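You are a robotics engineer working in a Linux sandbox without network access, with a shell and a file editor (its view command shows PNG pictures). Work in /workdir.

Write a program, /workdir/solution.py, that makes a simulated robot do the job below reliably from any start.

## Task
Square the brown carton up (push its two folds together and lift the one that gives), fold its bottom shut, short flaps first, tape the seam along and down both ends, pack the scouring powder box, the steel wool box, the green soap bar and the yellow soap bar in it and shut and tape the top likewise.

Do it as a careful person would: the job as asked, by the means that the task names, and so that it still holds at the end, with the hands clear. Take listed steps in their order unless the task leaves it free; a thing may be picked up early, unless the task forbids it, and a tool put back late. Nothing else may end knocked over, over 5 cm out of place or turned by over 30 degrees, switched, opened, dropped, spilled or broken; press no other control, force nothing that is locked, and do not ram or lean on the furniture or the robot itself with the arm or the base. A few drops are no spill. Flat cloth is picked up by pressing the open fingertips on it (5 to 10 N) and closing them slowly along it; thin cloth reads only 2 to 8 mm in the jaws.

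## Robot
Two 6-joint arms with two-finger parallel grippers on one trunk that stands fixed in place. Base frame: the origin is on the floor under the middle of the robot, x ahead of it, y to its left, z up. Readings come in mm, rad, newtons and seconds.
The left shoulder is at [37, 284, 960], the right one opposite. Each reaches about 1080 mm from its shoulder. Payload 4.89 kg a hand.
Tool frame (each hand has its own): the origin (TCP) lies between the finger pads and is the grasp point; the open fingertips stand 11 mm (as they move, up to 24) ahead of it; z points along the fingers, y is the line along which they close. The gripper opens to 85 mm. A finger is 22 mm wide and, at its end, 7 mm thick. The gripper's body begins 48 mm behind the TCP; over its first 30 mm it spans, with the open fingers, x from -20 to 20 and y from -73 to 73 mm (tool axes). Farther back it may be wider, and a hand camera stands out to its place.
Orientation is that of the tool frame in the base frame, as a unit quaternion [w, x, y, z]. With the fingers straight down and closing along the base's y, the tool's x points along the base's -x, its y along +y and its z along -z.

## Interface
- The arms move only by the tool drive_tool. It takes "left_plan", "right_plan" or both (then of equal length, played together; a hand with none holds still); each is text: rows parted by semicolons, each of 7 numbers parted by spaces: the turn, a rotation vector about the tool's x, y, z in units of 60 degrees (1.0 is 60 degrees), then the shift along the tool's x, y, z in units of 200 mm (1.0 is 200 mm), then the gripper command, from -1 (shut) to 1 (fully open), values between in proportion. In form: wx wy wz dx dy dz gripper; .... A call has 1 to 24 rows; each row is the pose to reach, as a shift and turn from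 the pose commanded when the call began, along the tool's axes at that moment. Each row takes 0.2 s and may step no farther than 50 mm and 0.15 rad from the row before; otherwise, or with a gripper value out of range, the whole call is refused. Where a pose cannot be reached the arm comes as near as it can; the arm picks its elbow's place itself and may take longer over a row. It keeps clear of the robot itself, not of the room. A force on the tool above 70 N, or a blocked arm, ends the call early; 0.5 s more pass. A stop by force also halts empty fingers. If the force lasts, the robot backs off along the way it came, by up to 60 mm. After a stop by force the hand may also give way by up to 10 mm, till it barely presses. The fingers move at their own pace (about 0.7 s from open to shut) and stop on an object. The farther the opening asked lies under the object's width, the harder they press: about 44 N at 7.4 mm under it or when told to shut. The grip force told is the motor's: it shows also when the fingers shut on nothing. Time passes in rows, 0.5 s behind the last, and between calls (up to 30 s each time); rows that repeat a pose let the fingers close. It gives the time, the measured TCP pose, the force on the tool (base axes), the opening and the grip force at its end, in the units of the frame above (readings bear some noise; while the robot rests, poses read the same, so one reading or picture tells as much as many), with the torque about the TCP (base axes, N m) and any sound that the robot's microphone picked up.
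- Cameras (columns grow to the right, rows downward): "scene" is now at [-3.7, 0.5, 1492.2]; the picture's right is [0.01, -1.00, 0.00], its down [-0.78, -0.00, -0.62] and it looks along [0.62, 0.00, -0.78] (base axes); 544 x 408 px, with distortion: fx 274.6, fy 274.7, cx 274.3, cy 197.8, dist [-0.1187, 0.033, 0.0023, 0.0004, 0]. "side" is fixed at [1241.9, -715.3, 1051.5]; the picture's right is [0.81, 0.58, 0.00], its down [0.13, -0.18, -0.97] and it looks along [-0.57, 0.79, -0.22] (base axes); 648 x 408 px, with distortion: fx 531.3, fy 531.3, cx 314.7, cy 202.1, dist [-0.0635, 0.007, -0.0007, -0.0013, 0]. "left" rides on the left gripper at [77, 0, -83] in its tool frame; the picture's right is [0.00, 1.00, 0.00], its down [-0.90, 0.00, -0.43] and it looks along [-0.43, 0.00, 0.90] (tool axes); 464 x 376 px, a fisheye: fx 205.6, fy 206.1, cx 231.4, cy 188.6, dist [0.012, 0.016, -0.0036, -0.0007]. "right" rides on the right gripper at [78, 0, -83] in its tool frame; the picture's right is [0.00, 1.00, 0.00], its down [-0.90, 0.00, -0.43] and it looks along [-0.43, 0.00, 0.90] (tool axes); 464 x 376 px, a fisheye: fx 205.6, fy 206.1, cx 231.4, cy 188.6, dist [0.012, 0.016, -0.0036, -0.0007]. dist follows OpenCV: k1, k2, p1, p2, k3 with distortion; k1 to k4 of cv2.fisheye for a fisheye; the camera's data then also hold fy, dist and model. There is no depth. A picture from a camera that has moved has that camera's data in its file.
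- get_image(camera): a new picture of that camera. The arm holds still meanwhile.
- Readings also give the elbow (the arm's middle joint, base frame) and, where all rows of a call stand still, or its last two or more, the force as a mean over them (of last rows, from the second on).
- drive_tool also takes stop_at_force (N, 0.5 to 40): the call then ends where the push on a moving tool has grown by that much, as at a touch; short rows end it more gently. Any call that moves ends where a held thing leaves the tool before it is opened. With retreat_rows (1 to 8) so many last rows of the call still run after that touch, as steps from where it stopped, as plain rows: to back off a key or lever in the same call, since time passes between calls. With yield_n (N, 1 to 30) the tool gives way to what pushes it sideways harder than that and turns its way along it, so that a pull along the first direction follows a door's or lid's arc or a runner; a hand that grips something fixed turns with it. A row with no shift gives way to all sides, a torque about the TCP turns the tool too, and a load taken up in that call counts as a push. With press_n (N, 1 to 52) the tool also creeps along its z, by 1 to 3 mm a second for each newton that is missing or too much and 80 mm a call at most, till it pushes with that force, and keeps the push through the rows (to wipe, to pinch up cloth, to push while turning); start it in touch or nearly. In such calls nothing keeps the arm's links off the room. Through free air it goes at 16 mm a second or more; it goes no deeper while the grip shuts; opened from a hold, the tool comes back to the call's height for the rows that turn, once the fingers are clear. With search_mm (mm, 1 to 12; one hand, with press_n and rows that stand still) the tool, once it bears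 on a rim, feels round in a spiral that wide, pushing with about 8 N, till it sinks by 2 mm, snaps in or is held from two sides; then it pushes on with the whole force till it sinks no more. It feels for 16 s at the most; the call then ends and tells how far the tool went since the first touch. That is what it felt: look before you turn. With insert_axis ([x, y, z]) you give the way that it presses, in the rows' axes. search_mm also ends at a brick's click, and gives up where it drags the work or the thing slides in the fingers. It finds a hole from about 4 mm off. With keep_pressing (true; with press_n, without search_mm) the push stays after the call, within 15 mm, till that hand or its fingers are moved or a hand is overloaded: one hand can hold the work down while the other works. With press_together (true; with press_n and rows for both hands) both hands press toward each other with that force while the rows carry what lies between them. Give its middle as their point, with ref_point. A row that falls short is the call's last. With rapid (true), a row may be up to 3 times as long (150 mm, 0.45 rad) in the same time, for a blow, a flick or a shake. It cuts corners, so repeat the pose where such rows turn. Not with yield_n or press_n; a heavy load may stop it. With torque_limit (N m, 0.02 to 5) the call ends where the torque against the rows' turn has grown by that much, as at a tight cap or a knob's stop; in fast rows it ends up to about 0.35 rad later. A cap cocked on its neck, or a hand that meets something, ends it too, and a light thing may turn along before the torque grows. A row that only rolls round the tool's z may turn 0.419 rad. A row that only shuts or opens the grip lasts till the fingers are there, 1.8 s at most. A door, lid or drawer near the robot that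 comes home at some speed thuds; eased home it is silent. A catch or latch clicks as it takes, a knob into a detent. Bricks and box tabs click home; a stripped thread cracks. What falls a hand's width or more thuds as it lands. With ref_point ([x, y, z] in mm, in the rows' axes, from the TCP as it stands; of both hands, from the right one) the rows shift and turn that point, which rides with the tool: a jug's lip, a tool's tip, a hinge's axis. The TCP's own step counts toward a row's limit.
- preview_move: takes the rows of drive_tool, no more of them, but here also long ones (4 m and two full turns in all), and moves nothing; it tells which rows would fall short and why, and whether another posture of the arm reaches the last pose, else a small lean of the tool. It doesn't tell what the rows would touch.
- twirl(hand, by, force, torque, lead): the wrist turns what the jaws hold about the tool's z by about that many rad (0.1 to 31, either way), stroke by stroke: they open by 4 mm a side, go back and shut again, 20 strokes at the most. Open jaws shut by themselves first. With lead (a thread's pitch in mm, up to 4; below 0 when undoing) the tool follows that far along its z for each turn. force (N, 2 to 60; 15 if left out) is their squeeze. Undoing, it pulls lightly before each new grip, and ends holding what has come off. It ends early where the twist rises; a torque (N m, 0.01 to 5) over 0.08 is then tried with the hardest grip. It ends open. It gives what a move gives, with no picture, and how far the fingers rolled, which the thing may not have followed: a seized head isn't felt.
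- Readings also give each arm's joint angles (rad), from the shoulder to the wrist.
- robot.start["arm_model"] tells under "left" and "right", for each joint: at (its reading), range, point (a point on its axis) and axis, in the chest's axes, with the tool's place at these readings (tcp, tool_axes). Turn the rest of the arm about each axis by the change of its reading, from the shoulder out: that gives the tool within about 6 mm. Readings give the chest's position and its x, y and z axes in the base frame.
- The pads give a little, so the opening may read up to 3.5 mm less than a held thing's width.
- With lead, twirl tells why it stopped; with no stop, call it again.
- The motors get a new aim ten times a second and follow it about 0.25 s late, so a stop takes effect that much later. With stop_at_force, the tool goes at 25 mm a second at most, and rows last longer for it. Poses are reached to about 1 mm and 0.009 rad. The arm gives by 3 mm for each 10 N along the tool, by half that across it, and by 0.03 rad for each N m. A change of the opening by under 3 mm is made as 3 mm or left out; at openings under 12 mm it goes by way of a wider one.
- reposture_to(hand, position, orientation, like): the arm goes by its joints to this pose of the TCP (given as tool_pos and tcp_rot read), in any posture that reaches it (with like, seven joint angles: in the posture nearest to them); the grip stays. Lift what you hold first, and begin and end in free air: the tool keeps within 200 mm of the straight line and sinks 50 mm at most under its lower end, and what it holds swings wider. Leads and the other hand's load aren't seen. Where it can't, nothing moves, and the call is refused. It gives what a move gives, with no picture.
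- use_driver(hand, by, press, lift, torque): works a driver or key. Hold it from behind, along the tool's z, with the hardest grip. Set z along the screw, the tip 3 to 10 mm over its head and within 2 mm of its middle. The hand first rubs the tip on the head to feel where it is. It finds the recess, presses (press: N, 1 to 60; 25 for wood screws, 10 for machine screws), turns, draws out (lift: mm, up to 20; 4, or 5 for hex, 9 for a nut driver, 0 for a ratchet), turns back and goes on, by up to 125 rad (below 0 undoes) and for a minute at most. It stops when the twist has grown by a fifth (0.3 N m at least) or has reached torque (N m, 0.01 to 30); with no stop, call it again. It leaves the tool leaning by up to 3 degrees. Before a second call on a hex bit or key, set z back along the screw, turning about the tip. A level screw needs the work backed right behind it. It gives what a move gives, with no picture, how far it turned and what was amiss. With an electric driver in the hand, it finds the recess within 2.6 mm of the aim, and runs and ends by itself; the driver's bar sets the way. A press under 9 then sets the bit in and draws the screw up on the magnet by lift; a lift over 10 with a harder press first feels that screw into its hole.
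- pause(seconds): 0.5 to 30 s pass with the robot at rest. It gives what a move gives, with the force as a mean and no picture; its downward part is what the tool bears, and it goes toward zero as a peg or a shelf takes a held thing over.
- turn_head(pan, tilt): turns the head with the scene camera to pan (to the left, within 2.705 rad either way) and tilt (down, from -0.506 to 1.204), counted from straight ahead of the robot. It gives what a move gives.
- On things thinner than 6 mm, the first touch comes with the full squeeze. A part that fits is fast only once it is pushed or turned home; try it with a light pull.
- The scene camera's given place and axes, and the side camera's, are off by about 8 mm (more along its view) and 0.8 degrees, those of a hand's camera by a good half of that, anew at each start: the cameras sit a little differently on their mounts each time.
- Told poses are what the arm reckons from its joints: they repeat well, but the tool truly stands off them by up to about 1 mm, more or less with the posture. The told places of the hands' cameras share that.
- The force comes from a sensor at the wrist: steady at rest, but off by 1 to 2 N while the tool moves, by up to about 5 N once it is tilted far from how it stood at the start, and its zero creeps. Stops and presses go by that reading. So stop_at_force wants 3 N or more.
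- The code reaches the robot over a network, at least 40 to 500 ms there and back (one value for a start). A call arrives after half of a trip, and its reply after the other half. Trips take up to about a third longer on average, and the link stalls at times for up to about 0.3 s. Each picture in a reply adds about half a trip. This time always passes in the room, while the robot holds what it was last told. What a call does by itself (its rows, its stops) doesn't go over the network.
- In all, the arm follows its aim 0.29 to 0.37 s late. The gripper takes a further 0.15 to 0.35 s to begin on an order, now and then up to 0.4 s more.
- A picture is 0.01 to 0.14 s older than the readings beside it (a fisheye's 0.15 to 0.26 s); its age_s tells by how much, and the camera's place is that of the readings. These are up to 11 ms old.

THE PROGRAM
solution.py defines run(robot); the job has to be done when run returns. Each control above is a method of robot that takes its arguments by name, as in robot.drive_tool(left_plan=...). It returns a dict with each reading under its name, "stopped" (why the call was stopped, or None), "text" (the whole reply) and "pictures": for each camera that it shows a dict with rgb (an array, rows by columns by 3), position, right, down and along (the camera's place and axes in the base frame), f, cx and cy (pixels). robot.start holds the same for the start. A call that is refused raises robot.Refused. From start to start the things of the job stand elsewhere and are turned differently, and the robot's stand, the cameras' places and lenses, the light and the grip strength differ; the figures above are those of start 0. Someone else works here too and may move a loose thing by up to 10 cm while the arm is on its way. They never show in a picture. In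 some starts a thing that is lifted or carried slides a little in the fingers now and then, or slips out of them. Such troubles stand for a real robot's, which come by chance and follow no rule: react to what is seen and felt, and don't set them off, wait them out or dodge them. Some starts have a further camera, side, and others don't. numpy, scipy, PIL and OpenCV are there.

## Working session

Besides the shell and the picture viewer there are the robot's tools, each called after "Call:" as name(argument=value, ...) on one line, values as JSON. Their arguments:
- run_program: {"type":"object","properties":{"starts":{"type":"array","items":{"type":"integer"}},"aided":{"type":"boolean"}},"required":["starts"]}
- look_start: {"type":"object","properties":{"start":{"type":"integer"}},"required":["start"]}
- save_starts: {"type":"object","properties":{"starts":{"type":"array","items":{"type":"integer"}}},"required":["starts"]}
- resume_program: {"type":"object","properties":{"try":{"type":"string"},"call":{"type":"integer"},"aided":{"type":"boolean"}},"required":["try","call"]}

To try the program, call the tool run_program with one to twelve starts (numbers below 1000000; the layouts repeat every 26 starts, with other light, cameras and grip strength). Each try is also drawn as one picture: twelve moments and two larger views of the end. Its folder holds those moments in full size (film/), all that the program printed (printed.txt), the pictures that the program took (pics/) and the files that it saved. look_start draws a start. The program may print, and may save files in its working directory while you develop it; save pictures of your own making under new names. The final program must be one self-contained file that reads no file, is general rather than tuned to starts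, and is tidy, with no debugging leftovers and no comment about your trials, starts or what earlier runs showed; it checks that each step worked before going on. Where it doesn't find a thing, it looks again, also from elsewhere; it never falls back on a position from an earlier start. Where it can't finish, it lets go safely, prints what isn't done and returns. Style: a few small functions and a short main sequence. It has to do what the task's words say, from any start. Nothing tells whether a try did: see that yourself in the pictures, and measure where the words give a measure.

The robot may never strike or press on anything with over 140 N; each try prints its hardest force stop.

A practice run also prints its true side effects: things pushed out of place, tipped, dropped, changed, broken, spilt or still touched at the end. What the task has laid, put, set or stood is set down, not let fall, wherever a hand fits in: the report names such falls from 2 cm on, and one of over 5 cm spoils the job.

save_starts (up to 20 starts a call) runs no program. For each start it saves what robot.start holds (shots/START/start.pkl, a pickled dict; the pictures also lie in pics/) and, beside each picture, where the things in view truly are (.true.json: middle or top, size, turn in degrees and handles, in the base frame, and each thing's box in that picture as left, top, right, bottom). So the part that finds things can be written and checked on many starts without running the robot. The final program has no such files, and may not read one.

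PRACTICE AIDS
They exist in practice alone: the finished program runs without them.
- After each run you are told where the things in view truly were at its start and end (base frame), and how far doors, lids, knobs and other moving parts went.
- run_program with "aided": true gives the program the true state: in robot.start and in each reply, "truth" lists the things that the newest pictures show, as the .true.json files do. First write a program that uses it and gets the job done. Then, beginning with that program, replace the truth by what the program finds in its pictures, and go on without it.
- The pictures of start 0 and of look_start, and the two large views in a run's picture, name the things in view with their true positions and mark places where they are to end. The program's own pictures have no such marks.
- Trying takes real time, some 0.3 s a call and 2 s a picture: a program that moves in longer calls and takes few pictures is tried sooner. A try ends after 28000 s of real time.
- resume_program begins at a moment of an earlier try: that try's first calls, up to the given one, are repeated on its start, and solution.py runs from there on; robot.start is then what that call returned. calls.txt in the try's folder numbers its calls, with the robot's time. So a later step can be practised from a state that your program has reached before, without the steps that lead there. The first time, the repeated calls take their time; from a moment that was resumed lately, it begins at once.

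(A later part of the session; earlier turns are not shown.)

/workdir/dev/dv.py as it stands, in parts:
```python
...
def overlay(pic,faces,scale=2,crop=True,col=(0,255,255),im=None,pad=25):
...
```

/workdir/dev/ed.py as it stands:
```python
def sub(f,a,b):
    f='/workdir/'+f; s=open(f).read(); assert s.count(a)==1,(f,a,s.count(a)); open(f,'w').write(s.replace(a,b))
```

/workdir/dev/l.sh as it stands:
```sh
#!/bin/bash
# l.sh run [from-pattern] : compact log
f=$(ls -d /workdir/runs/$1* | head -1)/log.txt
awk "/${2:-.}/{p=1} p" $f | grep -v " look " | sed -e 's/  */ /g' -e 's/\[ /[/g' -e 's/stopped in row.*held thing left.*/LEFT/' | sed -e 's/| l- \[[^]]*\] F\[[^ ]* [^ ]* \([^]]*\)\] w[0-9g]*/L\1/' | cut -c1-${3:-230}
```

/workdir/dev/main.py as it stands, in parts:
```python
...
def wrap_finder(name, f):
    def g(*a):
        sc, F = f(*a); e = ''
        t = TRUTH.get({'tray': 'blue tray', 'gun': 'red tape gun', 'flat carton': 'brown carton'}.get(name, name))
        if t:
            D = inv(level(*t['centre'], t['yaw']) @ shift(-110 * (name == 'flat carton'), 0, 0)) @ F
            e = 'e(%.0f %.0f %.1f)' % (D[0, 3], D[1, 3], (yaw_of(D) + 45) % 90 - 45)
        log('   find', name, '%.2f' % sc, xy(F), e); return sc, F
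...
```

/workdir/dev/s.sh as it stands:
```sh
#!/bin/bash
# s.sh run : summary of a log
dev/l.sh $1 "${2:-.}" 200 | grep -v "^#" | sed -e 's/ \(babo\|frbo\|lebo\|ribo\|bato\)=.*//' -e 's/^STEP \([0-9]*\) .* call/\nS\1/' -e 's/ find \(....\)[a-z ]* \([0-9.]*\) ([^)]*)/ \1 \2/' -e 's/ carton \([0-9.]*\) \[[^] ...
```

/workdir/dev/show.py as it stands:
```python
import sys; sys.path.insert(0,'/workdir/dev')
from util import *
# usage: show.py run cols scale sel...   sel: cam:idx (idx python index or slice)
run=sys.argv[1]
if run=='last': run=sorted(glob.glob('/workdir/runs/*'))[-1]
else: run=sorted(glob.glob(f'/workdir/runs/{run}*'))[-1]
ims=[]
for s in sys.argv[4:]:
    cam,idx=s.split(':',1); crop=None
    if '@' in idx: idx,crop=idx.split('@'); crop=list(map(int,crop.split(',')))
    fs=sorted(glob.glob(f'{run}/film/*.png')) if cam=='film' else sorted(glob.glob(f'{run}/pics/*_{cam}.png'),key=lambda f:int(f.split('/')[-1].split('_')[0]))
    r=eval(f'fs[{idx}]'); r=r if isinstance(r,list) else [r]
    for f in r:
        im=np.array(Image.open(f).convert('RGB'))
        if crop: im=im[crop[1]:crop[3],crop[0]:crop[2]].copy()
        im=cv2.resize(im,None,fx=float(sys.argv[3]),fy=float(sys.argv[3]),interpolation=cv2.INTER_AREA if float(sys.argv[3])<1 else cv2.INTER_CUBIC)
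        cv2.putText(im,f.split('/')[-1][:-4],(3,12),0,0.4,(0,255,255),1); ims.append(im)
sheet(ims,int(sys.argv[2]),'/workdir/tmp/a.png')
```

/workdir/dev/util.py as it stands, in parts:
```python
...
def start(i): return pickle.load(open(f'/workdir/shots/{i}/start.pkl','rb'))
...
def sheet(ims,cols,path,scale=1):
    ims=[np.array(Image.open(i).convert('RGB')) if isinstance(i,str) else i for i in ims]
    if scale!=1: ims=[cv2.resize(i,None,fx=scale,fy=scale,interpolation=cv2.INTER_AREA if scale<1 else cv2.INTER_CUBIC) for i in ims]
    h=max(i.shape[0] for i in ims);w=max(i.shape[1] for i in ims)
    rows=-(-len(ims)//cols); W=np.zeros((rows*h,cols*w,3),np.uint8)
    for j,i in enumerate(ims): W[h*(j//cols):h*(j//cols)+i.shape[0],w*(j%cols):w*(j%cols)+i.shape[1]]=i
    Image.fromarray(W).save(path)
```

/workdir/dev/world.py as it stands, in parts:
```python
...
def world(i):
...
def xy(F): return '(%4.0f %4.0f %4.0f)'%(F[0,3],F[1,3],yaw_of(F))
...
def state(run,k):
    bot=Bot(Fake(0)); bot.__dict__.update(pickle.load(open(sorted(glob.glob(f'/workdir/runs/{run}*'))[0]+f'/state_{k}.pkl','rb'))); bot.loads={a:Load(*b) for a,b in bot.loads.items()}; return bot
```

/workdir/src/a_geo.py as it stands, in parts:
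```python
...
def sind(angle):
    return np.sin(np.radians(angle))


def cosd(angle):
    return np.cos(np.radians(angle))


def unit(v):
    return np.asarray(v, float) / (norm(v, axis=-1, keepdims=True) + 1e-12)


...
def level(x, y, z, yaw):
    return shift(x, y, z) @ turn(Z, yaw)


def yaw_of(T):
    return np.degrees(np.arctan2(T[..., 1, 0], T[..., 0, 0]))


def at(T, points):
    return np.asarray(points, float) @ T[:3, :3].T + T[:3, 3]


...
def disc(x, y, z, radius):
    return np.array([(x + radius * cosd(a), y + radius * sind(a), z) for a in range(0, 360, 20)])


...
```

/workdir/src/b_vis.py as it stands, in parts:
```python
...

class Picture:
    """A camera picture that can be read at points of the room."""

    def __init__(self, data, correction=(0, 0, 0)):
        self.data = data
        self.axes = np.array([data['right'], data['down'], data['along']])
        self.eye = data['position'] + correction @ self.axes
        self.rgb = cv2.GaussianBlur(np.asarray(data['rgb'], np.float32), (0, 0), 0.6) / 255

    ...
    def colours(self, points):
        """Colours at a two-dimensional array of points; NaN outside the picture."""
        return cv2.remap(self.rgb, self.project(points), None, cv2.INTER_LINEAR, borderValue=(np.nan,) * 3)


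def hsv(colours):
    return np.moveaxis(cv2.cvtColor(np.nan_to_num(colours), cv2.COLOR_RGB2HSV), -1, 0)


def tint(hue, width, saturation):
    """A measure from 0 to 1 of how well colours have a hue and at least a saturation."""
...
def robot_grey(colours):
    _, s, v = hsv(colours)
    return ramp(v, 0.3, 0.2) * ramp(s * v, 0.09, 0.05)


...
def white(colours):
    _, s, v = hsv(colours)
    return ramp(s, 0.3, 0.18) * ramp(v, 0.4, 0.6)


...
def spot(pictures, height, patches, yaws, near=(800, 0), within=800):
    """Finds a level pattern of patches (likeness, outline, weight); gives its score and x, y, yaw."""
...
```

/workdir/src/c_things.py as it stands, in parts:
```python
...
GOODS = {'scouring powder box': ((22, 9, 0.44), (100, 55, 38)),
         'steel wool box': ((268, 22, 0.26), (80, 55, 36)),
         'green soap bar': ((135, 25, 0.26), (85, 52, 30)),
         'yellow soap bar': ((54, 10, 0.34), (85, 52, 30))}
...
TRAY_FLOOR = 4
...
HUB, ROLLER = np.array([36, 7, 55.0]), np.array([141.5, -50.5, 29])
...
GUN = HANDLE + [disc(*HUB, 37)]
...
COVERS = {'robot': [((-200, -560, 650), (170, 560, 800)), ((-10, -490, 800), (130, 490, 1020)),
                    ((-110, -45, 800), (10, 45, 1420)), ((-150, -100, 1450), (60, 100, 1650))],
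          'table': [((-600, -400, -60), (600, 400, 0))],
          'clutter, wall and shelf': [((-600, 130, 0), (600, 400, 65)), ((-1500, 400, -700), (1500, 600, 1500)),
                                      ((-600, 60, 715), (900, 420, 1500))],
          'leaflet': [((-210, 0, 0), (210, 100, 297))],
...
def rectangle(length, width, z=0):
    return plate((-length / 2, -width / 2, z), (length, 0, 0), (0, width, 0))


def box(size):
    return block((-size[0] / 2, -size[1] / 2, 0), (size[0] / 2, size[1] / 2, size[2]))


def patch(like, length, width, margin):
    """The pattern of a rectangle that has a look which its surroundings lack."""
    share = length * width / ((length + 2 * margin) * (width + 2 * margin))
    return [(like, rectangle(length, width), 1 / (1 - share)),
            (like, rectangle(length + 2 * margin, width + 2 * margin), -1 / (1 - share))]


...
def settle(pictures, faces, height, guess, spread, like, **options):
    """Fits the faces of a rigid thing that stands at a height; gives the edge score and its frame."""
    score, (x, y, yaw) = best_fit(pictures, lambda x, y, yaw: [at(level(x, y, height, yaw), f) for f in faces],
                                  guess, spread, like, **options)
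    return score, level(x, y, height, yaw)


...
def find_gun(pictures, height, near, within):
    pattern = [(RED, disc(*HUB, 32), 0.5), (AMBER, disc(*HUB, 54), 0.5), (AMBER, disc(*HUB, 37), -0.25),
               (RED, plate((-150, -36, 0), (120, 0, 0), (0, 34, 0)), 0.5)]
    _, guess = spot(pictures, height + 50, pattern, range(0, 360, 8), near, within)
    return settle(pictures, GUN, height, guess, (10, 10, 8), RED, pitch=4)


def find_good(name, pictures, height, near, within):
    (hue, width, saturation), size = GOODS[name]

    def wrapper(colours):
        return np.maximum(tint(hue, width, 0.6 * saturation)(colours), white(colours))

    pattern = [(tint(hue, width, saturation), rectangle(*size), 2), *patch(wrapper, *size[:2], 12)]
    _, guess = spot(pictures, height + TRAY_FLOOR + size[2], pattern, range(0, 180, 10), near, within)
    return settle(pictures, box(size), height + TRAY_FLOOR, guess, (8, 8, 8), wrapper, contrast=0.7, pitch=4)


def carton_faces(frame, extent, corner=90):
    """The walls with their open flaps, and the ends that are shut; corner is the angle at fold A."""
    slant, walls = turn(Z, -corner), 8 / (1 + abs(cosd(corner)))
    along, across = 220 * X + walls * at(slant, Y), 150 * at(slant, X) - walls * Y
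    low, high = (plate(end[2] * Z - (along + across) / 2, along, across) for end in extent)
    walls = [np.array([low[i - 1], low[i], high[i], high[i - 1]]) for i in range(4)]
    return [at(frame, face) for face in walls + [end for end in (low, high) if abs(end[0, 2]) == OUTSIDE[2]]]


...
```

```bash
cd /workdir && cat > /tmp/t.py <<'EOF'
exec(open('/workdir/dev/world.py').read())
bot=state('054_start6',2)
ims=[]
for n in (44,58):
    r=pickle.load(open(f'runs/054_start6/look_{n:03d}_left.pkl','rb'))
    p=Picture(r['pictures']['left'],bot.corrections[L])
    t=[t for t in r['truth'] if t['name']=='red tape gun'][0]; print(t, bot.table, bot.corrections)
    F=level(*t['centre'][:2],t['centre'][2]-29,t['yaw'])
    print('true hub',at(F,HUB))
    sc,G=find_gun([p],bot.table,F[:3,3],100); print(sc,xy(G),'hub',at(G,HUB))
    ims.append(overlay(p,[at(F,f) for f in GUN+[disc(*HUB,54)]],3,pad=60))
sheet(ims,2,'/workdir/tmp/a.png')
EOF
python3 /tmp/t.py
```

```text
{'name': 'red tape gun', 'centre': [1117.0, 9.0, 771.0], 'size': [307.0, 125.0, 58.0], 'yaw': 81.0, 'tilt': 0, 'foot_top_z': [742.0, 800.0], 'handles': [[1119.0, -86.0, 771.0]]} 742.4537335861077 {'left': array([1.37, 1.07, 0.11]), 'right': array([ 1.83, -2.38, -1.47]), 'scene': (0, 0, 0)}
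true hub [1115.72   45.65  797.  ]
0.6768155 (1111   10   81) hub [1109.66   47.07  797.45]
{'name': 'red tape gun', 'centre': [1128.0, 6.0, 771.0], 'size': [307.0, 125.0, 58.0], 'yaw': 79.0, 'tilt': 0, 'foot_top_z': [742.0, 800.0], 'handles': [[1127.0, -89.0, 771.0]]} 742.4537335861077 {'left': array([1.37, 1.07, 0.11]), 'right': array([ 1.83, -2.38, -1.47]), 'scene': (0, 0, 0)}
true hub [1128.     42.67  797.  ]
0.7462946 (1122   10   79) hub [1121.74   46.42  797.45]
```

View /workdir/tmp/a.png

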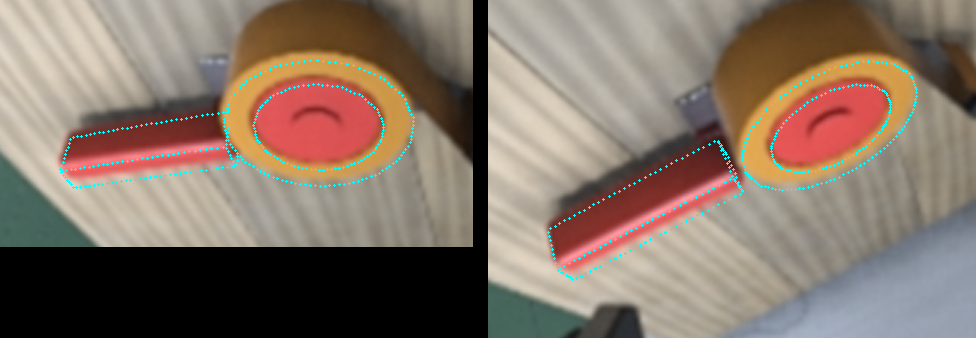

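```bash
cd /workdir && dev/s.sh 054_start34 | cut -c1-700; python3 dev/show.py 054_start34 4 0.8 left:-5: right:-3:
```

```text
 tray 0.38 e(-11 -14 1.0); flat 0.64 e(5 -3 -1.9); find gun 0.83 (1052 172 99.7); scou 0.79 e(1 -10 -3.5); stee 0.70 e(6 -5 0.5); gree 0.60 e(2 -14 -1.9); yell 0.63 e(0 -10 -0.8); tray 0.43 e(-16 -6 1.5); flat 0.66 e(1 -1 -1.5); find gun 0.83 (1039 171 100.7); scou 0.65 e(-6 -12 -12.4); stee 0.69 e(3 -4 1.0); gree 0.54 e(-15 -14 3.7); yell 0.60 e(4 -11 1.5); tray 0.45 e(3 -4 -0.3); scou 0.87 e(2 -2 0.9); stee 0.88 e(1 -2 -0.7); gree 0.75 e(0 -4 -0.6); yell 0.63 e(3 -14 0.2)
S1 14 t=36; flat 0.73 e(4 -4 0.6); flat 0.81 e(3 -0 -0.1); flat 0.69 e(5 -0 0.4)
S2 31 t=68; find gun 0.63 (1069 190 97.6) e(2 3 0.6); find gun 0.63 (977 141 81.7) e(1 2 0.7); find gun 0.67 (963 140 76.6) e(0 2 0.6)
S3 47 t=92; flat 0.71 e(4 -1 0.2); C0.72 30.1 30.1 e [1 3 0]; C0.31 -5.4 90.7 e [-14 26 -71]; C0.78 91.8 90.7 e [1 -0 1] 
S4 79 t=189; C0.77 91.8 90.7 e [1 -1 1]; hug 25 squeeze 7.9; C0.75 87.3 88.7 e [1 1 1]; hug 38 squeeze 7.1; C0.70 86.8 90.0 e [6 -1 1] 
S5 103 t=279; find gun 0.64 (963 140 76.5) e(0 2 0.5); find gun 0.68 (975 44 53.1) e(0 2 1.1)
S6 112 t=295; C0.71 92.6 90.0 e [0 1 1] 
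S7 131 t=345
S8 139 t=365; C0.68 87.9 88.3 e [4 -2 1]; find gun 0.71 (976 47 52.5); find gun 0.59 (976 42 51.0) e(-1 -0 -1.0); in hand 0.6313003 [2.7 -2.7 0.6]; rolled rrr depth 25.6; rolled rrr depth 2.6; rolled rrrrr depth 4.1; rolled rrr depth 5.5; cut rrrsnap
S9 202 t=479
S10 208 t=502; C0.75 86.6 88.5 e [1 -0 1]; hug 24 squeeze 9.6; C0.71 89.5 88.5 e [2 2 2]; hug 17 squeeze 9.8; C0.71 91.2 88.5 e [4 0 1]
S11 232 t=597; scou 0.45 e(187 -95 -23.8); scou 0.49 e(190 -99 -28.5); grasp right (-18, -20, 0, 0) -35; scou 0.36 e(254 -178 -38.4); RETRY 238 pack the scouring powder box is no longer where it was; scou 0.41 e(329 -7 1.3); scou 0.37 e(325 -7 0.6); scou 0.33 e(274 -26 -23.5); RETRY 248 pack the scouring powder box is not to be seen; scou 0.34 e(307 -3 9.9); scou 0.28 e(306 -13 40.6); scou 0.32 e(286 -36 -33.5); RETRY 257 pack the scouring powder box is not to be seen; scou 0.32 e(340 3 11.3); scou 0.29 e(312 -3 14.6); scou 0.27 e(314 -30 -37.0); RETRY 263 pack the scouring powder box is not to be seen;FAILED step 11 pack the scouring powder box call 263 the scouring powder box is not to be 
```

View /workdir/tmp/a.png

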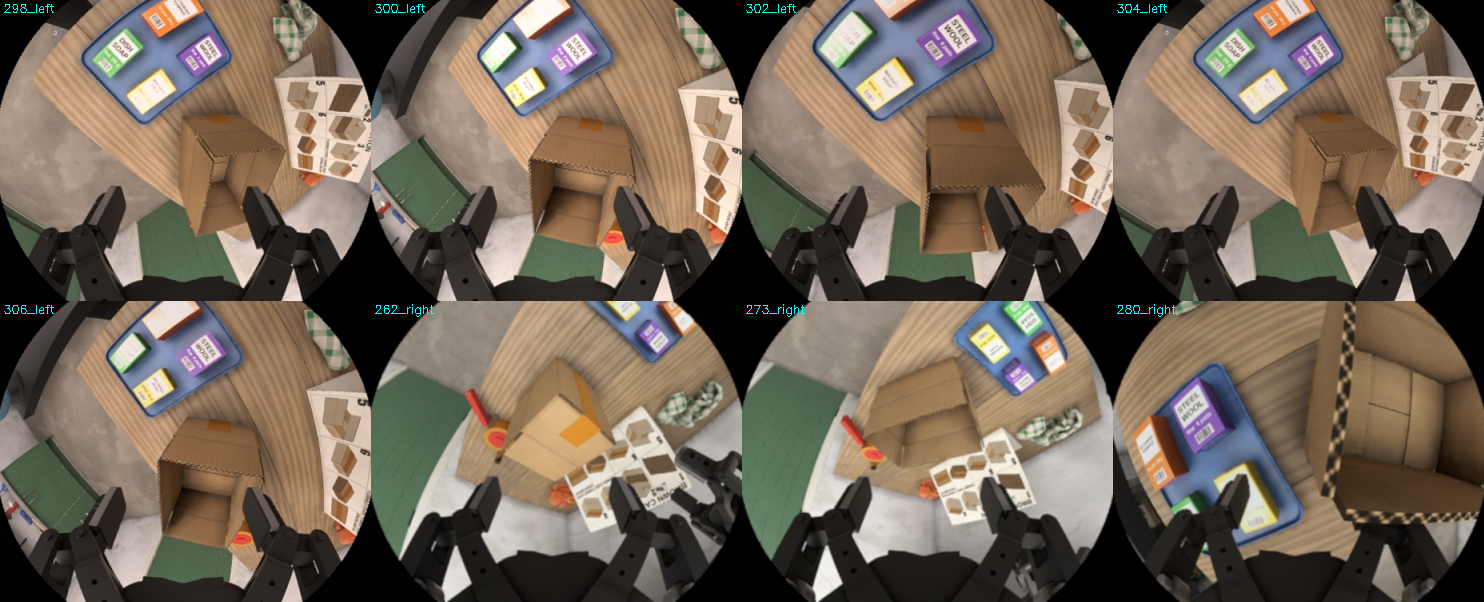

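```bash
cd /workdir && cat > /tmp/t.py <<'EOF'
exec(open('/workdir/dev/world.py').read())
np.set_printoptions(precision=2)
seen=set()
for d in sorted(glob.glob('runs/05[2-4]*'))+sorted(glob.glob('runs/044*')):
    st=d.split('_')[1]
    if st in seen: continue
    seen.add(st)
    for s in (L,R):
        out=[]
        for f in sorted(glob.glob(d+f'/look_*_{s}.pkl'))[:6]:
            r=pickle.load(open(f,'rb')); im=r['pictures'][s]['rgb'].astype(float)
            c=im[345:372,190:270].reshape(-1,3).mean(0)
            rgb=np.float32(im/255); h,sa,v=hsv(rgb); m=(v<0.3)&(v>0.08)&(sa<0.45); m[:230]=False
            c2=np.median(im[m]/im[m].mean(1,keepdims=True),0)
            out.append('%s %.0f %s'%((c/c.mean())[[0,2]],c.mean(),c2[[0,2]]))
        print(st,s,' | '.join(out[:5]))
EOF
python3 /tmp/t.py
```

```text
start1 left [1.   0.99] 11 [1.01 0.98] | [1.   0.98] 12 [1.01 0.98] | [1.05 0.94] 12 [0.99 0.94]
start1 right [1.09 0.91] 18 [1.07 0.91] | [1.09 0.91] 18 [1.07 0.91] | [1.14 0.85] 19 [1.12 0.88] | [1.16 0.84] 19 [1.12 0.87] | [1.13 0.85] 18 [1.1  0.89]
start6 left [0.92 1.1 ] 22 [0.91 1.1 ] | [0.92 1.1 ] 23 [0.91 1.1 ] | [0.92 1.1 ] 21 [0.91 1.08] | [0.88 1.13] 20 [0.88 1.12] | [0.91 1.1 ] 25 [0.91 1.09]
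start6 right [0.96 1.05] 18 [0.98 1.01] | [0.96 1.06] 15 [0.97 1.01] | [1.   1.01] 19 [1.   1.01] | [1.01 1.01] 18 [0.99 1.01] | [1.   1.02] 18 [1.   1.01]
start9 left [1.03 0.94] 21 [1.05 0.93] | [1.03 0.95] 24 [1.04 0.93] | [1.08 0.89] 23 [1.08 0.9 ] | [1.1  0.89] 21 [1.09 0.89] | [1.09 0.89] 25 [1.08 0.9 ]
start9 right [1.03 0.94] 18 [1.03 0.94] | [1.03 0.94] 17 [1.03 0.94] | [1.08 0.89] 19 [1.05 0.92] | [1.09 0.88] 18 [1.06 0.92] | [1.16 0.81] 21 [1.11 0.87]
start34 left [1.1  0.92] 49 [1.12 0.9 ] | [1.1  0.92] 51 [1.12 0.9 ] | [1.09 0.9 ] 39 [1.12 0.89] | [1.11 0.86] 41 [1.14 0.88] | [1.11 0.87] 45 [1.14 0.88]
start34 right [1.06 0.94] 17 [1.05 0.94] | [1.05 0.94] 18 [1.05 0.94] | [1.12 0.86] 22 [1.09 0.9 ] | [1.12 0.87] 23 [1.09 0.91] | [1.12 0.87] 23 [1.09 0.9 ]
start37 left [1.09 0.92] 17 [1.07 0.94] | [1.09 0.93] 17 [1.06 0.94] | [1.08 0.92] 18 [1.05 0.92] | [1.11 0.9 ] 24 [1.07 0.92] | [1.12 0.9 ] 24 [1.07 0.92]
start37 right [1.09 0.91] 23 [1.09 0.9 ] | [1.1  0.91] 20 [1.09 0.9 ] | [1.18 0.82] 22 [1.15 0.86] | [1.17 0.83] 20 [1.14 0.86] | [1.18 0.82] 18 [1.12 0.87]
start41 left [0.97 1.04] 27 [0.97 1.04] | [0.97 1.04] 26 [0.97 1.04] | [0.97 1.04] 26 [0.97 1.03] | [1.   1.01] 27 [0.99 1.01] | [1.   1.01] 27 [0.99 1.01]
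start41 right [0.92 1.08] 31 [0.93 1.06] | [0.92 1.07] 34 [0.93 1.06] | [0.97 1.02] 31 [0.97 1.03] | [0.99 1.01] 30 [0.97 1.02] | [0.99 1.01] 29 [0.97 1.02]
start0 left [0.99 1.01] 86 [1. 1.] | [0.99 1.01] 91 [1. 1.] | [0.9  0.98] 67 [1.   0.99] | [1. 1.] 132 [1.08 0.91] | [1. 1.] 115 [1.08 0.91]
start0 right [1.   0.99] 26 [1.   0.99] | [1.   0.99] 28 [1.   0.99] | [1.05 0.96] 23 [1.03 0.97] | [1.05 0.95] 24 [1.03 0.97] | [1.04 0.95] 24 [1.03 0.97]
```

```bash
cd /workdir && cat > dev/data.py <<'EOF'
exec(open('/workdir/dev/world.py').read())
def log(*a,**k): print(*a)
def looks(pattern='0[4-9][0-9]'):
    """(run, n, cam, data, truth dict, correction, table)"""
    for d in sorted(glob.glob(f'/workdir/runs/{pattern}*')):
        ss=sorted(glob.glob(d+'/state_*.pkl'),key=lambda f:int(f.split('_')[-1][:-4]))
        if not ss: continue
        try: st=pickle.load(open(ss[-1],'rb'))
        except Exception: continue
        for f in sorted(glob.glob(d+'/look_*.pkl')):
            n,cam=f[:-4].split('_')[-2:]
            if cam=='side': continue
            r=pickle.load(open(f,'rb'))
            yield d.split('/')[-1],int(n),cam,r['pictures'][cam],{t['name']:t for t in r.get('truth') or []},st['corrections'][cam],st['table']
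EOF
cat > /tmp/t.py <<'EOF'
exec(open('/workdir/dev/data.py').read())
rows=[]
def chroma(c): c=np.log(c); return np.array([c[0]-c[2], c[1]-(c[0]+c[2])/2])
for i in range(26):
    bot,w=world(i); s=start(i)
    for cam in ('scene',L,R):
        p=Picture(s['pictures'][cam])
        pts=at(w['flat'],[[(x,y,9) for x in range(20,350,10)] for y in range(-100,100,10)])
        c=p.colours(pts).reshape(-1,3); c=c[np.isfinite(c[:,0])]; c=c[c.max(1)>0.3]
        if len(c)<200: continue
        c=np.median(c,0)
        px=p.rgb.reshape(-1,3); ok=px[(px.max(1)<0.97)&(px.max(1)>0.03)]
        br=ok[ok.min(1)>np.percentile(ok.min(1),97)].mean(0)
        br2=ok[ok.min(1)>np.percentile(ok.min(1),85)].mean(0)
        dk=ok[ok.max(1)<np.percentile(ok.max(1),10)].mean(0)
        e=(abs(cv2.Laplacian(p.rgb,-1)).reshape(-1,3)**4).mean(0)**.25
        h,sa,v=hsv(ok[None]); gr=ok[(sa[0]<0.3)].mean(0)
        rows.append([chroma(x) for x in (c,br,br2,dk,e,gr,ok.mean(0))])
rows=np.array(rows); print(len(rows),'carton',rows[:,0].mean(0),rows[:,0].std(0))
for k,n in enumerate(('bright97','bright85','dark','edge','grey','mean')):
    x=rows[:,k+1]; a=np.polyfit(x[:,0],rows[:,0,0],1)
    print(n,'mean',x.mean(0),'resid',(rows[:,0]-x).std(0),'slope %.2f resid %.3f'%(a[0],(rows[:,0,0]-np.polyval(a,x[:,0])).std()))
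EOF
python3 /tmp/t.py
```

```text
78 carton [0.52 0.07] [0.07 0.02]
bright97 mean [0.04 0.01] resid [0.05 0.01] slope 0.89 resid 0.053
bright85 mean [0.06 0.01] resid [0.08 0.01] slope 0.41 resid 0.064
dark mean [0.09 0.03] resid [0.05 0.02] slope 0.64 resid 0.042
edge mean [0.03 0.  ] resid [0.07 0.01] slope 0.70 resid 0.069
grey mean [0.09 0.02] resid [0.06 0.01] slope 0.68 resid 0.063
mean mean [0.13 0.03] resid [0.09 0.01] slope 0.38 resid 0.062
```

```bash
cd /workdir && cat > /tmp/t.py <<'EOF'
exec(open('/workdir/dev/data.py').read())
def balance(rgb):
    px=rgb.reshape(-1,3); px=px[abs(px.max(1)-0.5)<0.47]
    px=px[np.argsort(px.min(1))]; n=len(px)
    cast=np.sqrt(px[-n//30:].mean(0)*px[np.argsort(px.max(1))[:n//10]].mean(0))
    return rgb*(cast.mean()/cast)
S=collections.defaultdict(list)
for run,n,cam,data,T,cor,tb in looks('05[2-4]'):
    if cam=='scene': continue
    p=Picture(data,cor); raw=p.rgb
    for name in [*GOODS,'blue tray','table']:
        t=T.get(name if name!='table' else 'blue tray')
        if not t or norm(p.eye-t['centre'])>480 or t['centre'][2]>tb+26 or 'blue tray' not in T or norm(np.subtract(t['centre'],T['blue tray']['centre']))>120: continue
        if name in GOODS:
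            a,b,c=GOODS[name][1]; F=level(*t['centre'][:2],t['centre'][2]+c/2,t['yaw']+90)
            pts=at(F,[[(x,y,0) for x in np.arange(-a/2+5,a/2-4,2)] for y in np.arange(-b/2+5,b/2-4,2)])
        elif name=='table': pts=at(level(*t['centre'],t['yaw']),[[(x,y,0) for x in np.arange(-100,100,4)] for y in (-170,-160,160,170)])
        else: pts=at(level(*t['centre'],t['yaw']),[[(x,y,0) for x in np.arange(-90,90,4)] for y in (-120,0,120)])
        out=[]
        for rgb in (raw,balance(raw)):
            p.rgb=np.float32(rgb); c=p.colours(pts)
            if not np.isfinite(c).all(): break
            h,s,v=(x.ravel() for x in hsv(c)); m=s>np.percentile(s,75 if name in GOODS else 0); w=s<np.percentile(s,25)
            out+=[np.median(h[m]),np.median(s[m]),np.median(v[m]),np.median(s[w])]
        else: S[name].append(out)
for name,v in S.items():
    print(name,len(v)); print(np.percentile(v,[2,10,50,90,98],axis=0))
EOF
python3 /tmp/t.py
```

```text
scouring powder box 42
[[23.35  0.04  0.84  0.   22.29  0.08  0.79  0.02]
 [24.68  0.22  0.86  0.   24.84  0.19  0.83  0.04]
 [28.48  0.39  0.98  0.   30.42  0.43  1.01  0.05]
 [37.65  0.79  0.99  0.06 35.5   0.78  1.06  0.11]
 [59.48  0.89  1.    0.07 43.51  0.87  1.07  0.11]]
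steel wool box 82
[[243.53   0.1    0.59   0.   169.02   0.17   0.63   0.01]
 [253.46   0.28   0.63   0.01 255.82   0.27   0.69   0.02]
 [265.42   0.43   0.79   0.03 260.31   0.45   0.81   0.06]
 [278.01   0.5    0.96   0.08 263.43   0.52   0.94   0.11]
 [299.42   0.51   0.99   0.09 273.6    0.55   1.01   0.13]]
green soap bar 55
[[ 85.11   0.13   0.62   0.    28.12   0.11   0.65   0.02]
 [ 92.08   0.16   0.74   0.   121.64   0.16   0.74   0.03]
 [117.51   0.29   0.89   0.02 130.16   0.26   0.89   0.07]
 [152.55   0.42   0.99   0.08 140.01   0.43   0.99   0.1 ]
 [179.59   0.51   0.99   0.08 151.32   0.51   1.09   0.12]]
yellow soap bar 105
[[46.05  0.12  0.81  0.   47.32  0.1   0.79  0.02]
 [49.04  0.18  0.88  0.   50.07  0.18  0.83  0.03]
 [54.54  0.48  0.95  0.02 59.07  0.45  0.9   0.06]
 [60.12  0.59  1.    0.08 68.9   0.52  1.06  0.1 ]
 [61.05  0.64  1.    0.09 86.36  0.6   1.08  0.11]]
blue tray 37
[[213.42   0.3    0.59   0.02 214.21   0.34   0.63   0.05]
 [214.19   0.34   0.61   0.11 215.89   0.4    0.65   0.09]
 [216.78   0.43   0.72   0.22 217.63   0.43   0.76   0.23]
 [218.8    0.49   0.92   0.45 219.16   0.5    0.89   0.43]
 [220.66   0.51   0.94   0.47 219.39   0.56   0.91   0.52]]
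table 35
[[28.69  0.13  0.59  0.1  30.81  0.23  0.57  0.03]
 [29.96  0.14  0.61  0.11 31.08  0.23  0.59  0.13]
 [34.57  0.24  0.69  0.21 33.16  0.26  0.68  0.24]
 [37.43  0.37  0.75  0.35 34.17  0.28  0.79  0.25]
 [38.34  0.39  0.84  0.38 34.85  0.29  0.86  0.26]]
```

```bash
cd /workdir && cat > /tmp/p.py <<'EOF'
exec(open('/workdir/dev/ed.py').read())
sub('src/b_vis.py','''class Picture:''','''def white_balanced(rgb):
    """A picture without its colour cast, which shows in its lightest and in its darkest parts."""
    pixels = rgb[abs(rgb.max(-1) - 0.5) < 0.47]
    lightest = pixels[pixels.min(1) >= np.percentile(pixels.min(1), 97)]
    darkest = pixels[pixels.max(1) <= np.percentile(pixels.max(1), 10)]
    cast = np.sqrt(lightest.mean(0) * darkest.mean(0))
    return np.minimum(rgb * cast.max() / cast, 1)


class Picture:''')
sub('src/b_vis.py','''self.rgb = cv2.GaussianBlur(np.asarray(data['rgb'], np.float32), (0, 0), 0.6) / 255''','''self.rgb = white_balanced(cv2.GaussianBlur(np.asarray(data['rgb'], np.float32), (0, 0), 0.6) / 255)''')
EOF
python3 /tmp/p.py; cat > /tmp/t.py <<'EOF'
exec(open('/workdir/dev/data.py').read())
ims=[]; cnt=collections.Counter()
for run,n,cam,data,T,cor,tb in looks('05[2-4]'):
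    t=T.get('blue tray')
    if not t or not all(g in T for g in GOODS): continue
    p=Picture(data,cor); key=(run[4:],cam=='scene' or norm(p.eye-t['centre'])>450)
    if cnt[key]>=(1 if key[1] else 2): continue
    cnt[key]+=1
    pts=at(level(*t['centre'][:2],tb+38,t['yaw']),[[(x,y,0) for y in np.arange(170,-170,-1.6)] for x in np.arange(190,-130,-1.6)])
    im=np.uint8(np.nan_to_num(p.colours(pts))*255); cv2.putText(im,f'{run[9:]} {n} {cam}',(3,12),0,0.4,(0,255,255),1); ims.append(im)
sheet(ims,7,'/workdir/tmp/a.png')
EOF
python3 /tmp/t.py
```

```text
(no output)
```

View /workdir/tmp/a.png

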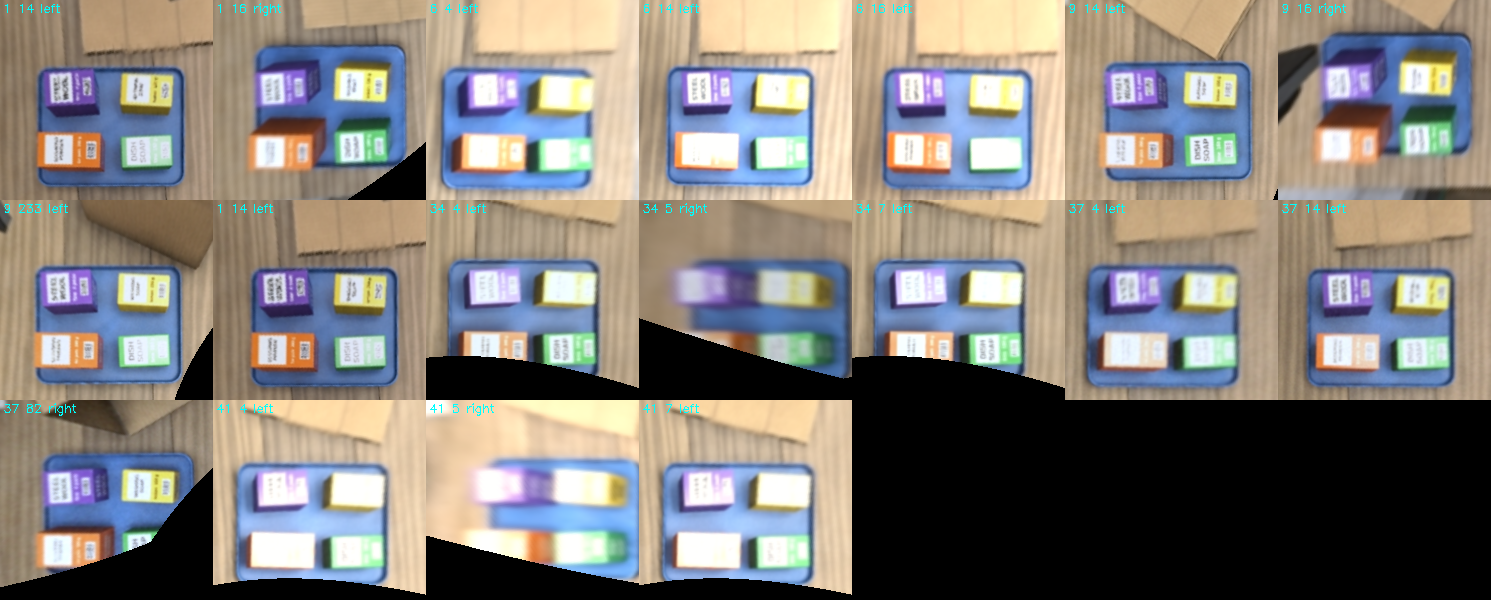

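```bash
cd /workdir && cat > dev/tg.py <<'EOF'
exec(open('/workdir/dev/data.py').read())
CASES=[]
for run,n,cam,data,T,cor,tb in looks('05[2-9]'):
    if cam=='scene': continue
    p=None
    for name in GOODS:
        t=T.get(name)
        if not t or norm(np.subtract(data['position'],t['centre']))>470 or t['centre'][2]>tb+24.5 or abs(t['centre'][2]-tb-4-GOODS[name][1][2]/2)>1.9: continue
        p=p or Picture(data,cor)
        F=level(*t['centre'][:2],tb+4,t['yaw']+90); c=p.colours(at(F,rectangle(*GOODS[name][1]))[None])
        if not np.isfinite(c).all() or (robot_grey(c)>.5).any(): continue
        ray=unit(t['centre']-p.eye)
        if ray@p.axes[2]<cosd(40): continue
        CASES.append((run,n,name,p,F,tb))
print(len(CASES))
def evaluate(finder,within=200,show=6):
    rg=np.random.default_rng(0); res=[]
    for run,n,name,p,F,tb in CASES:
        a=rg.uniform(0,360); d=np.array([cosd(a),sind(a),0])
        sc,G=finder(name,[p],tb,F[:3,3]+60*d,within); D=inv(F)@G
        e=(abs(D[0,3]),abs(D[1,3]),abs((yaw_of(D)+90)%180-90))
        neg=finder(name,[p],tb,F[:3,3]+(within+70)*unit(X+0.5*d),within)[0]
        res.append((sc,*e,neg))
    res=np.array(res); print(np.percentile(res,[0,5,50,95,100],axis=0))
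    for k in np.argsort(-res[:,1:4].max(1))[:show]: print('  ',CASES[k][:3],res[k])
    return res
EOF
cat > /tmp/t.py <<'EOF'
exec(open('/workdir/dev/tg.py').read())
t=time.time(); evaluate(find_good); print(time.time()-t)
def f2(name, pictures, height, near, within):
    (hue, width, saturation), size = GOODS[name]
    colour = tint(hue, width, saturation)
    def wrapper(colours):
        return np.maximum(tint(hue, width, 0.6 * saturation)(colours), white(colours))
    a,b=size[:2]
    pattern = [*2*patch(colour, a+10, b+10, 30), *patch(wrapper, a, b, 12), (white, rectangle(a-16,b-16), 0.7)]
    s0, guess = spot(pictures, height + TRAY_FLOOR + size[2], pattern, range(0, 180, 10), near, within)
    sc,G= settle(pictures, box(size), height + TRAY_FLOOR, guess, (8, 8, 8), wrapper, contrast=0.7, pitch=4)
    return s0,G
evaluate(f2)
EOF
python3 /tmp/t.py
```

```text
196
[[  0.36   0.07   0.03   0.     0.  ]
 [  0.52   0.36   0.16   0.07   0.21]
 [  0.79   2.51   1.37   0.72   0.43]
 [  0.88  20.64  25.79  13.06   0.62]
 [  1.   155.01 255.05  77.59   0.74]]
   ('054_start41', 317, 'yellow soap bar') [  0.53   9.27 255.05  68.59   0.63]
   ('054_start41', 288, 'yellow soap bar') [  0.52   0.91 254.85  53.01   0.61]
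   ('053_start1', 293, 'yellow soap bar') [  0.43  95.6  155.9    7.19   0.51]
   ('054_start41', 372, 'yellow soap bar') [  0.64 155.01 142.55  18.74   0.61]
   ('053_start1', 287, 'yellow soap bar') [  0.5  120.97   6.91  25.24   0.5 ]
   ('052_start9', 122, 'steel wool box') [ 0.4   7.45 99.73 11.17  0.48]
122.2438554763794
[[  1.04   0.17   0.01   0.01   0.  ]
 [  1.19   0.41   0.12   0.06   0.67]
 [  1.71   2.58   1.32   0.63   1.09]
 [  2.07  59.16  99.37  10.13   1.3 ]
 [  2.18 158.47 196.96  69.07   1.49]]
   ('053_start1', 287, 'yellow soap bar') [  1.19 136.72 196.96  67.04   1.11]
   ('052_start9', 286, 'yellow soap bar') [  1.23  25.94 168.25   3.54   0.83]
   ('054_start41', 317, 'yellow soap bar') [  1.14 158.47  31.08  22.06   1.29]
   ('053_start1', 293, 'yellow soap bar') [  1.25  95.31 156.55   5.83   1.23]
   ('054_start41', 372, 'yellow soap bar') [  1.35 155.01 142.55  18.74   1.31]
   ('052_start9', 122, 'yellow soap bar') [  1.11  12.58 154.22  16.58   1.07]
```

```bash
cd /workdir && python3 - <<'EOF'
exec(open('/workdir/dev/ed.py').read())
sub('dev/tg.py','''        CASES.append(''','''        a,b,c=GOODS[name][1]; cs=p.colours(at(F,[[(x,y,c) for x in np.linspace(-a/2+5,a/2-5,9)] for y in np.linspace(-b/2+5,b/2-5,5)]))
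        if np.maximum(white(cs),tint(*GOODS[name][0])(cs)).mean()<0.5: continue
        CASES.append(''')
sub('dev/tg.py','print(len(CASES))','CASES=CASES[::2]; print(len(CASES))')
EOF
cat > /tmp/t.py <<'EOF'
exec(open('/workdir/dev/tg.py').read())
EV=[]
def f2(name, pictures, height, near, within):
    (hue, width, saturation), size = GOODS[name]
    colour = tint(hue, width, saturation)
    def wrapper(colours):
        return np.maximum(tint(hue, width, 0.6 * saturation)(colours), white(colours))
    a,b=size[:2]
    pattern = [*3*patch(colour, a+10, b+10, 30), *patch(wrapper, a, b, 12), (white, rectangle(a-16,b-16), 0.7)]
    s0, guess = spot(pictures, height + TRAY_FLOOR + size[2], pattern, range(0, 180, 10), near, within)
    sc,G= settle(pictures, box(size), height + TRAY_FLOOR, guess, (8, 8, 8), wrapper, contrast=0.7, pitch=4)
    P=at(G,np.random.default_rng(0).uniform(*COVERS[name][0],(1,400,3))); cs=np.vstack([p.colours(P) for p in pictures])
    EV.append((name,s0,sc,colour(cs).mean(),white(cs).mean()))
    return sc,G
evaluate(f2)
for name in GOODS:
    for k in (0,1):
        v=np.array([e[1:] for e in EV[k::2] if e[0]==name]); v=np.c_[v,v[:,2:].min(1)]; print(name[:6],k,*np.percentile(v,[0,10,50,90,100],axis=0).T)
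EOF
python3 /tmp/t.py
```

```text
92
[[  0.59   0.1    0.01   0.01   0.1 ]
 [  0.67   0.38   0.21   0.08   0.24]
 [  0.8    2.59   1.17   0.61   0.45]
 [  0.88   6.64   3.05   2.03   0.59]
 [  1.    72.72 151.72  21.96   0.67]]
   ('052_start9', 286, 'yellow soap bar') [  0.59  72.72 151.72  21.96   0.47]
   ('054_start34', 234, 'yellow soap bar') [ 0.74 10.36  0.1   1.05  0.47]
   ('054_start41', 363, 'green soap bar') [0.77 9.21 0.52 0.62 0.56]
   ('054_start41', 305, 'green soap bar') [0.77 9.13 0.63 0.12 0.34]
   ('054_start41', 303, 'green soap bar') [0.79 7.7  0.39 1.7  0.39]
   ('054_start41', 7, 'yellow soap bar') [0.81 5.77 1.14 0.59 0.46]
scouri 0 [1.67 1.73 2.11 2.39 2.47] [0.72 0.73 0.76 0.88 0.89] [0.08 0.12 0.37 0.43 0.44] [0.46 0.48 0.51 0.76 0.78] [0.08 0.12 0.37 0.43 0.44]
scouri 1 [0.97 0.97 1.08 1.16 1.18] [0.33 0.35 0.41 0.46 0.47] [0. 0. 0. 0. 0.] [0.32 0.37 0.7  0.89 0.89] [0. 0. 0. 0. 0.]
steel  0 [1.63 1.94 2.36 2.56 2.69] [0.6  0.68 0.75 0.84 0.91] [0.01 0.3  0.45 0.55 0.58] [0.4  0.4  0.48 0.65 0.98] [0.01 0.3  0.42 0.46 0.48]
steel  1 [0.57 0.81 1.13 1.2  1.23] [0.18 0.3  0.41 0.61 0.67] [0. 0. 0. 0. 0.] [0.3  0.54 0.79 0.97 1.  ] [0. 0. 0. 0. 0.]
green  0 [1.71 1.8  1.94 2.22 2.28] [0.66 0.69 0.77 0.81 0.91] [0.06 0.15 0.23 0.39 0.42] [0.44 0.56 0.73 0.8  0.91] [0.06 0.15 0.23 0.39 0.42]
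green  1 [0.91 0.96 1.19 1.31 1.71] [0.34 0.36 0.46 0.57 0.6 ] [0.   0.   0.   0.07 0.27] [0.35 0.49 0.65 0.98 1.  ] [0.   0.   0.   0.07 0.27]
yellow 0 [1.21 1.49 1.78 2.2  2.43] [0.59 0.78 0.83 0.87 1.  ] [0.02 0.09 0.29 0.45 0.51] [0.42 0.45 0.57 0.77 0.83] [0.02 0.09 0.29 0.43 0.45]
yellow 1 [0.45 0.67 1.07 1.2  1.25] [0.1  0.26 0.46 0.51 0.55] [0.   0.   0.   0.   0.05] [0.21 0.49 0.85 0.96 1.  ] [0.   0.   0.   0.   0.05]
```

```bash
cd /workdir && python3 - <<'EOF'
exec(open('/workdir/dev/ed.py').read())
s=open('/workdir/src/c_things.py').read()
a=s[s.index('def find_good'):s.index('def carton_faces')]
sub('src/c_things.py',a,'''def find_good(name, pictures, height, near, within):
    """A good has a coloured wrapper with a white label on top; what shows none of its colour scores low."""
    (hue, width, saturation), size = GOODS[name]
    colour, top = tint(hue, width, saturation), np.array(size[:2])

    def wrapper(colours):
        return np.maximum(tint(hue, width, 0.6 * saturation)(colours), white(colours))

    pattern = 3 * patch(colour, *top + 10, 30) + patch(wrapper, *top, 12) + [(white, rectangle(*top - 16), 0.7)]
    _, guess = spot(pictures, height + TRAY_FLOOR + size[2], pattern, range(0, 180, 10), near, within)
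    score, frame = settle(pictures, box(size), height + TRAY_FLOOR, guess, (8, 8, 8), wrapper, contrast=0.7, pitch=4)
    inside = at(frame, np.random.default_rng(0).uniform(*COVERS[name][0], (1, 400, 3)))
    coloured = max(colour(picture.colours(inside)).mean() for picture in pictures)
    return score * np.interp(coloured, [0, 0.04], [0.4, 1]), frame


''')
EOF
dev/s.sh 054_start41 | cut -c1-600;  dev/l.sh 054_start41 "STEP 13" 130 | head -42 | tail -24; python3 dev/show.py 054_start41 2 1 film:-1 left:-1
```

```text
 tray 0.54 e(-3 -2 -0.5); flat 0.54 e(-5 -4 -0.5); find gun 0.80 (1061 198 110.7); scou 0.70 e(0 -3 -1.3); stee 0.62 e(2 -4 -1.6); gree 0.66 e(1 2 -1.0); yell 0.74 e(1 -5 0.1); tray 0.53 e(-3 -1 0.1); flat 0.54 e(-7 -5 -0.4); find gun 0.80 (1062 198 110.9); scou 0.70 e(1 -3 -1.2); stee 0.59 e(1 -3 -1.6); gree 0.66 e(1 2 -0.6); yell 0.73 e(0 -5 -0.2); tray 0.83 e(-2 -2 -0.3); scou 0.90 e(2 -2 -0.7); stee 0.78 e(-1 -2 0.5); gree 0.68 e(-1 -0 -0.6); yell 0.84 e(-1 -5 -0.9)
S1 14 t=35; flat 0.72 e(1 -3 -0.3); flat 0.78 e(2 -3 0.1); flat 0.77 e(2 -2 -0.0)
S2 30 t=70; find gun 0.64 (1091 195 111.2) e(-0 5 0.2); find gun 0.67 (1024 61 73.6) e(0 5 0.6)
S3 39 t=87; flat 0.78 e(3 -2 0.0); C0.60 29.6 30.6 e [2 -3 -0]; C0.28 1.9 90.8 e [-13 16 -72]; C0.67 92.5 90.8 e [1 -1 1] 
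S4 71 t=192; C0.66 92.6 90.8 e [1 -1 1]; hug 19 squeeze 7.5; C0.60 87.6 88.7 e [3 -2 1]; hug 45 squeeze 6.8; C0.60 88.8 88.4 e [3 -3 1] 
S5 95 t=287; find gun 0.74 (1023 60 73.5) e(-0 5 0.5); find gun 0.69 (954 59 64.8) e(-1 3 0.8)
S6 104 t=307; C0.59 88.2 88.4 e [4 -2 1] 
S7 123 t=363
S8 130 t=383; C0.63 86.2 87.9 e [5 0 1]; find gun 0.68 (957 59 63.8) e(1 0 -0.2); find gun 0.68 (955 58 64.4) e(-1 2 0.4); in hand 0.69082505 [2.5 -0.9 8.9]; rolled rrr depth 26.4; rolled rrr depth 3.2; rolled rrrrr depth 4.8; rolled rrr depth 4.4; cut rrrsnap
S9 193 t=504
S10 199 t=529; C0.72 86.0 87.9 e [4 -2 1]; hug 28 squeeze 11.7; C0.70 91.7 87.9 e [3 1 1]; hug 23 squeeze 10.1; C0.73 90.8 87.9 e [-1 -3 2]; hug 21 squeeze 7.9; C0.61 93.1 88.0 e [5 -2 1]
S11 234 t=666; scou 0.37 e(182 -46 -31.9); scou 0.81 e(1 -3 -0.2); grasp right (0, 15, 180, 0) 9; scou 0.77 e(1 1 -0.5); grasp right (0, 15, 180, 0) 9; C0.70 89.8 88.0 e [1 3 1]; set at -2.2; packed 0.76
S12 255 t=715; stee 0.69 e(-0 -2 0.0); grasp right (0, 15, 180, 0) 11; stee 0.64 e(1 1 -0.3); grasp right (0, 15, 180, 0) 11; C0.69 85.2 88.0 e [1 -2 1]; set at 0.4; packed 0.82
S13 274 t=762; gree 0.65 e(-1 -4 2.7); grasp right (18, 5, 0, 0) 7; gree 0.76 e(-1 -10 -0.3); grasp right (18, 5, 0, 0) 6; C0.50 89.6 88.0 e [6 -5 1]; set at 38.1; RETRY 291 pack the green soap bar does not go down into the carton; gree 0.75 e(-0 -8 2.8); grasp right (18, 5, 0, 0) 7; gree 0.77 e(-1 -9 -0.3); grasp right (18, 5, 0, 0) 7; C0.48 88.3 88.0 e [8 -6 1]; C0.47 92.3 88.0 e [7 2 1]; set at 34.3; RETRY 320 pack the green soap bar does not go down into the carton; gree 0.71 e(0 -7 3.8); grasp right (18, 5, 0, 0) 7; gree 0.78 e(-0 -10 -0.5); grasp right (18, 5, 0, 0) 6; C0.48 88.6 88.0 e 
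#291 t=809 | r5 [661 106 816] F[0.4 0.4 -1.8] w52g19 touch 
 set at 38.1
 RETRY 291 pack the green soap bar does not go down into the carton
#292 t=810 | r1 [663 105 841] F[0.3 0.5 -1.7] w52g19 
#293 t=812 | r3 [663 105 970] F[0.4 0.5 -1.6] w52g19 
#294 t=813 | l3 [440 329 1090] F[0.4 1.1 -2.6] w85 
#295 t=814 | l1 [429 336 1110] F[0.4 1.1 -3.4] w85 
#296 t=815 | l1 [430 336 1110] F[0.2 1. -3.5] w85 
#297 t=824 | r24 [453 161 903] F[0.5 0.4 -0.8] w52g18 
#298 t=828 | r12 [374 102 814] F[0.6 0.8 -1.8] w52g19 
#299 t=830 | r2 [375 103 776] F[0.5 0.3 0. ] w52g19 touch 
#300 t=832 | r3 [375 103 776] F[0.3 0.1 0.1] w78 
#301 t=834 | r2 [375 102 836] F[0.3 0.2 -0.5] w78 
#302 t=836 | l6 [340 231 980] F[1.1 1.4 -2. ] w85 
 find green soap bar 0.75 (375 85 93.8) e(-0 -8 2.8)
 grasp right (18, 5, 0, 0) 7
#304 t=838 | r1 [373 104 844] F[0.8 0.4 -0.4] w72 
 find green soap bar 0.77 (374 84 90.7) e(-1 -9 -0.3)
 grasp right (18, 5, 0, 0) 7
#306 t=840 | r1 [373 103 819] F[0.6 0.2 -0.1] w72 
#307 t=843 | r2 [373 103 774] F[0.5 0.4 0.1] w72 
#308 t=846 | r3 [373 103 775] F[0.1 -0.9 0.5] w52g20 
#309 t=848 | r6 [373 102 824] F[0.8 0.3 -1.9] w52g19 
#310 t=856 | r24 [620 98 1032] F[0. 0.2 -1.3] w52g19 
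```

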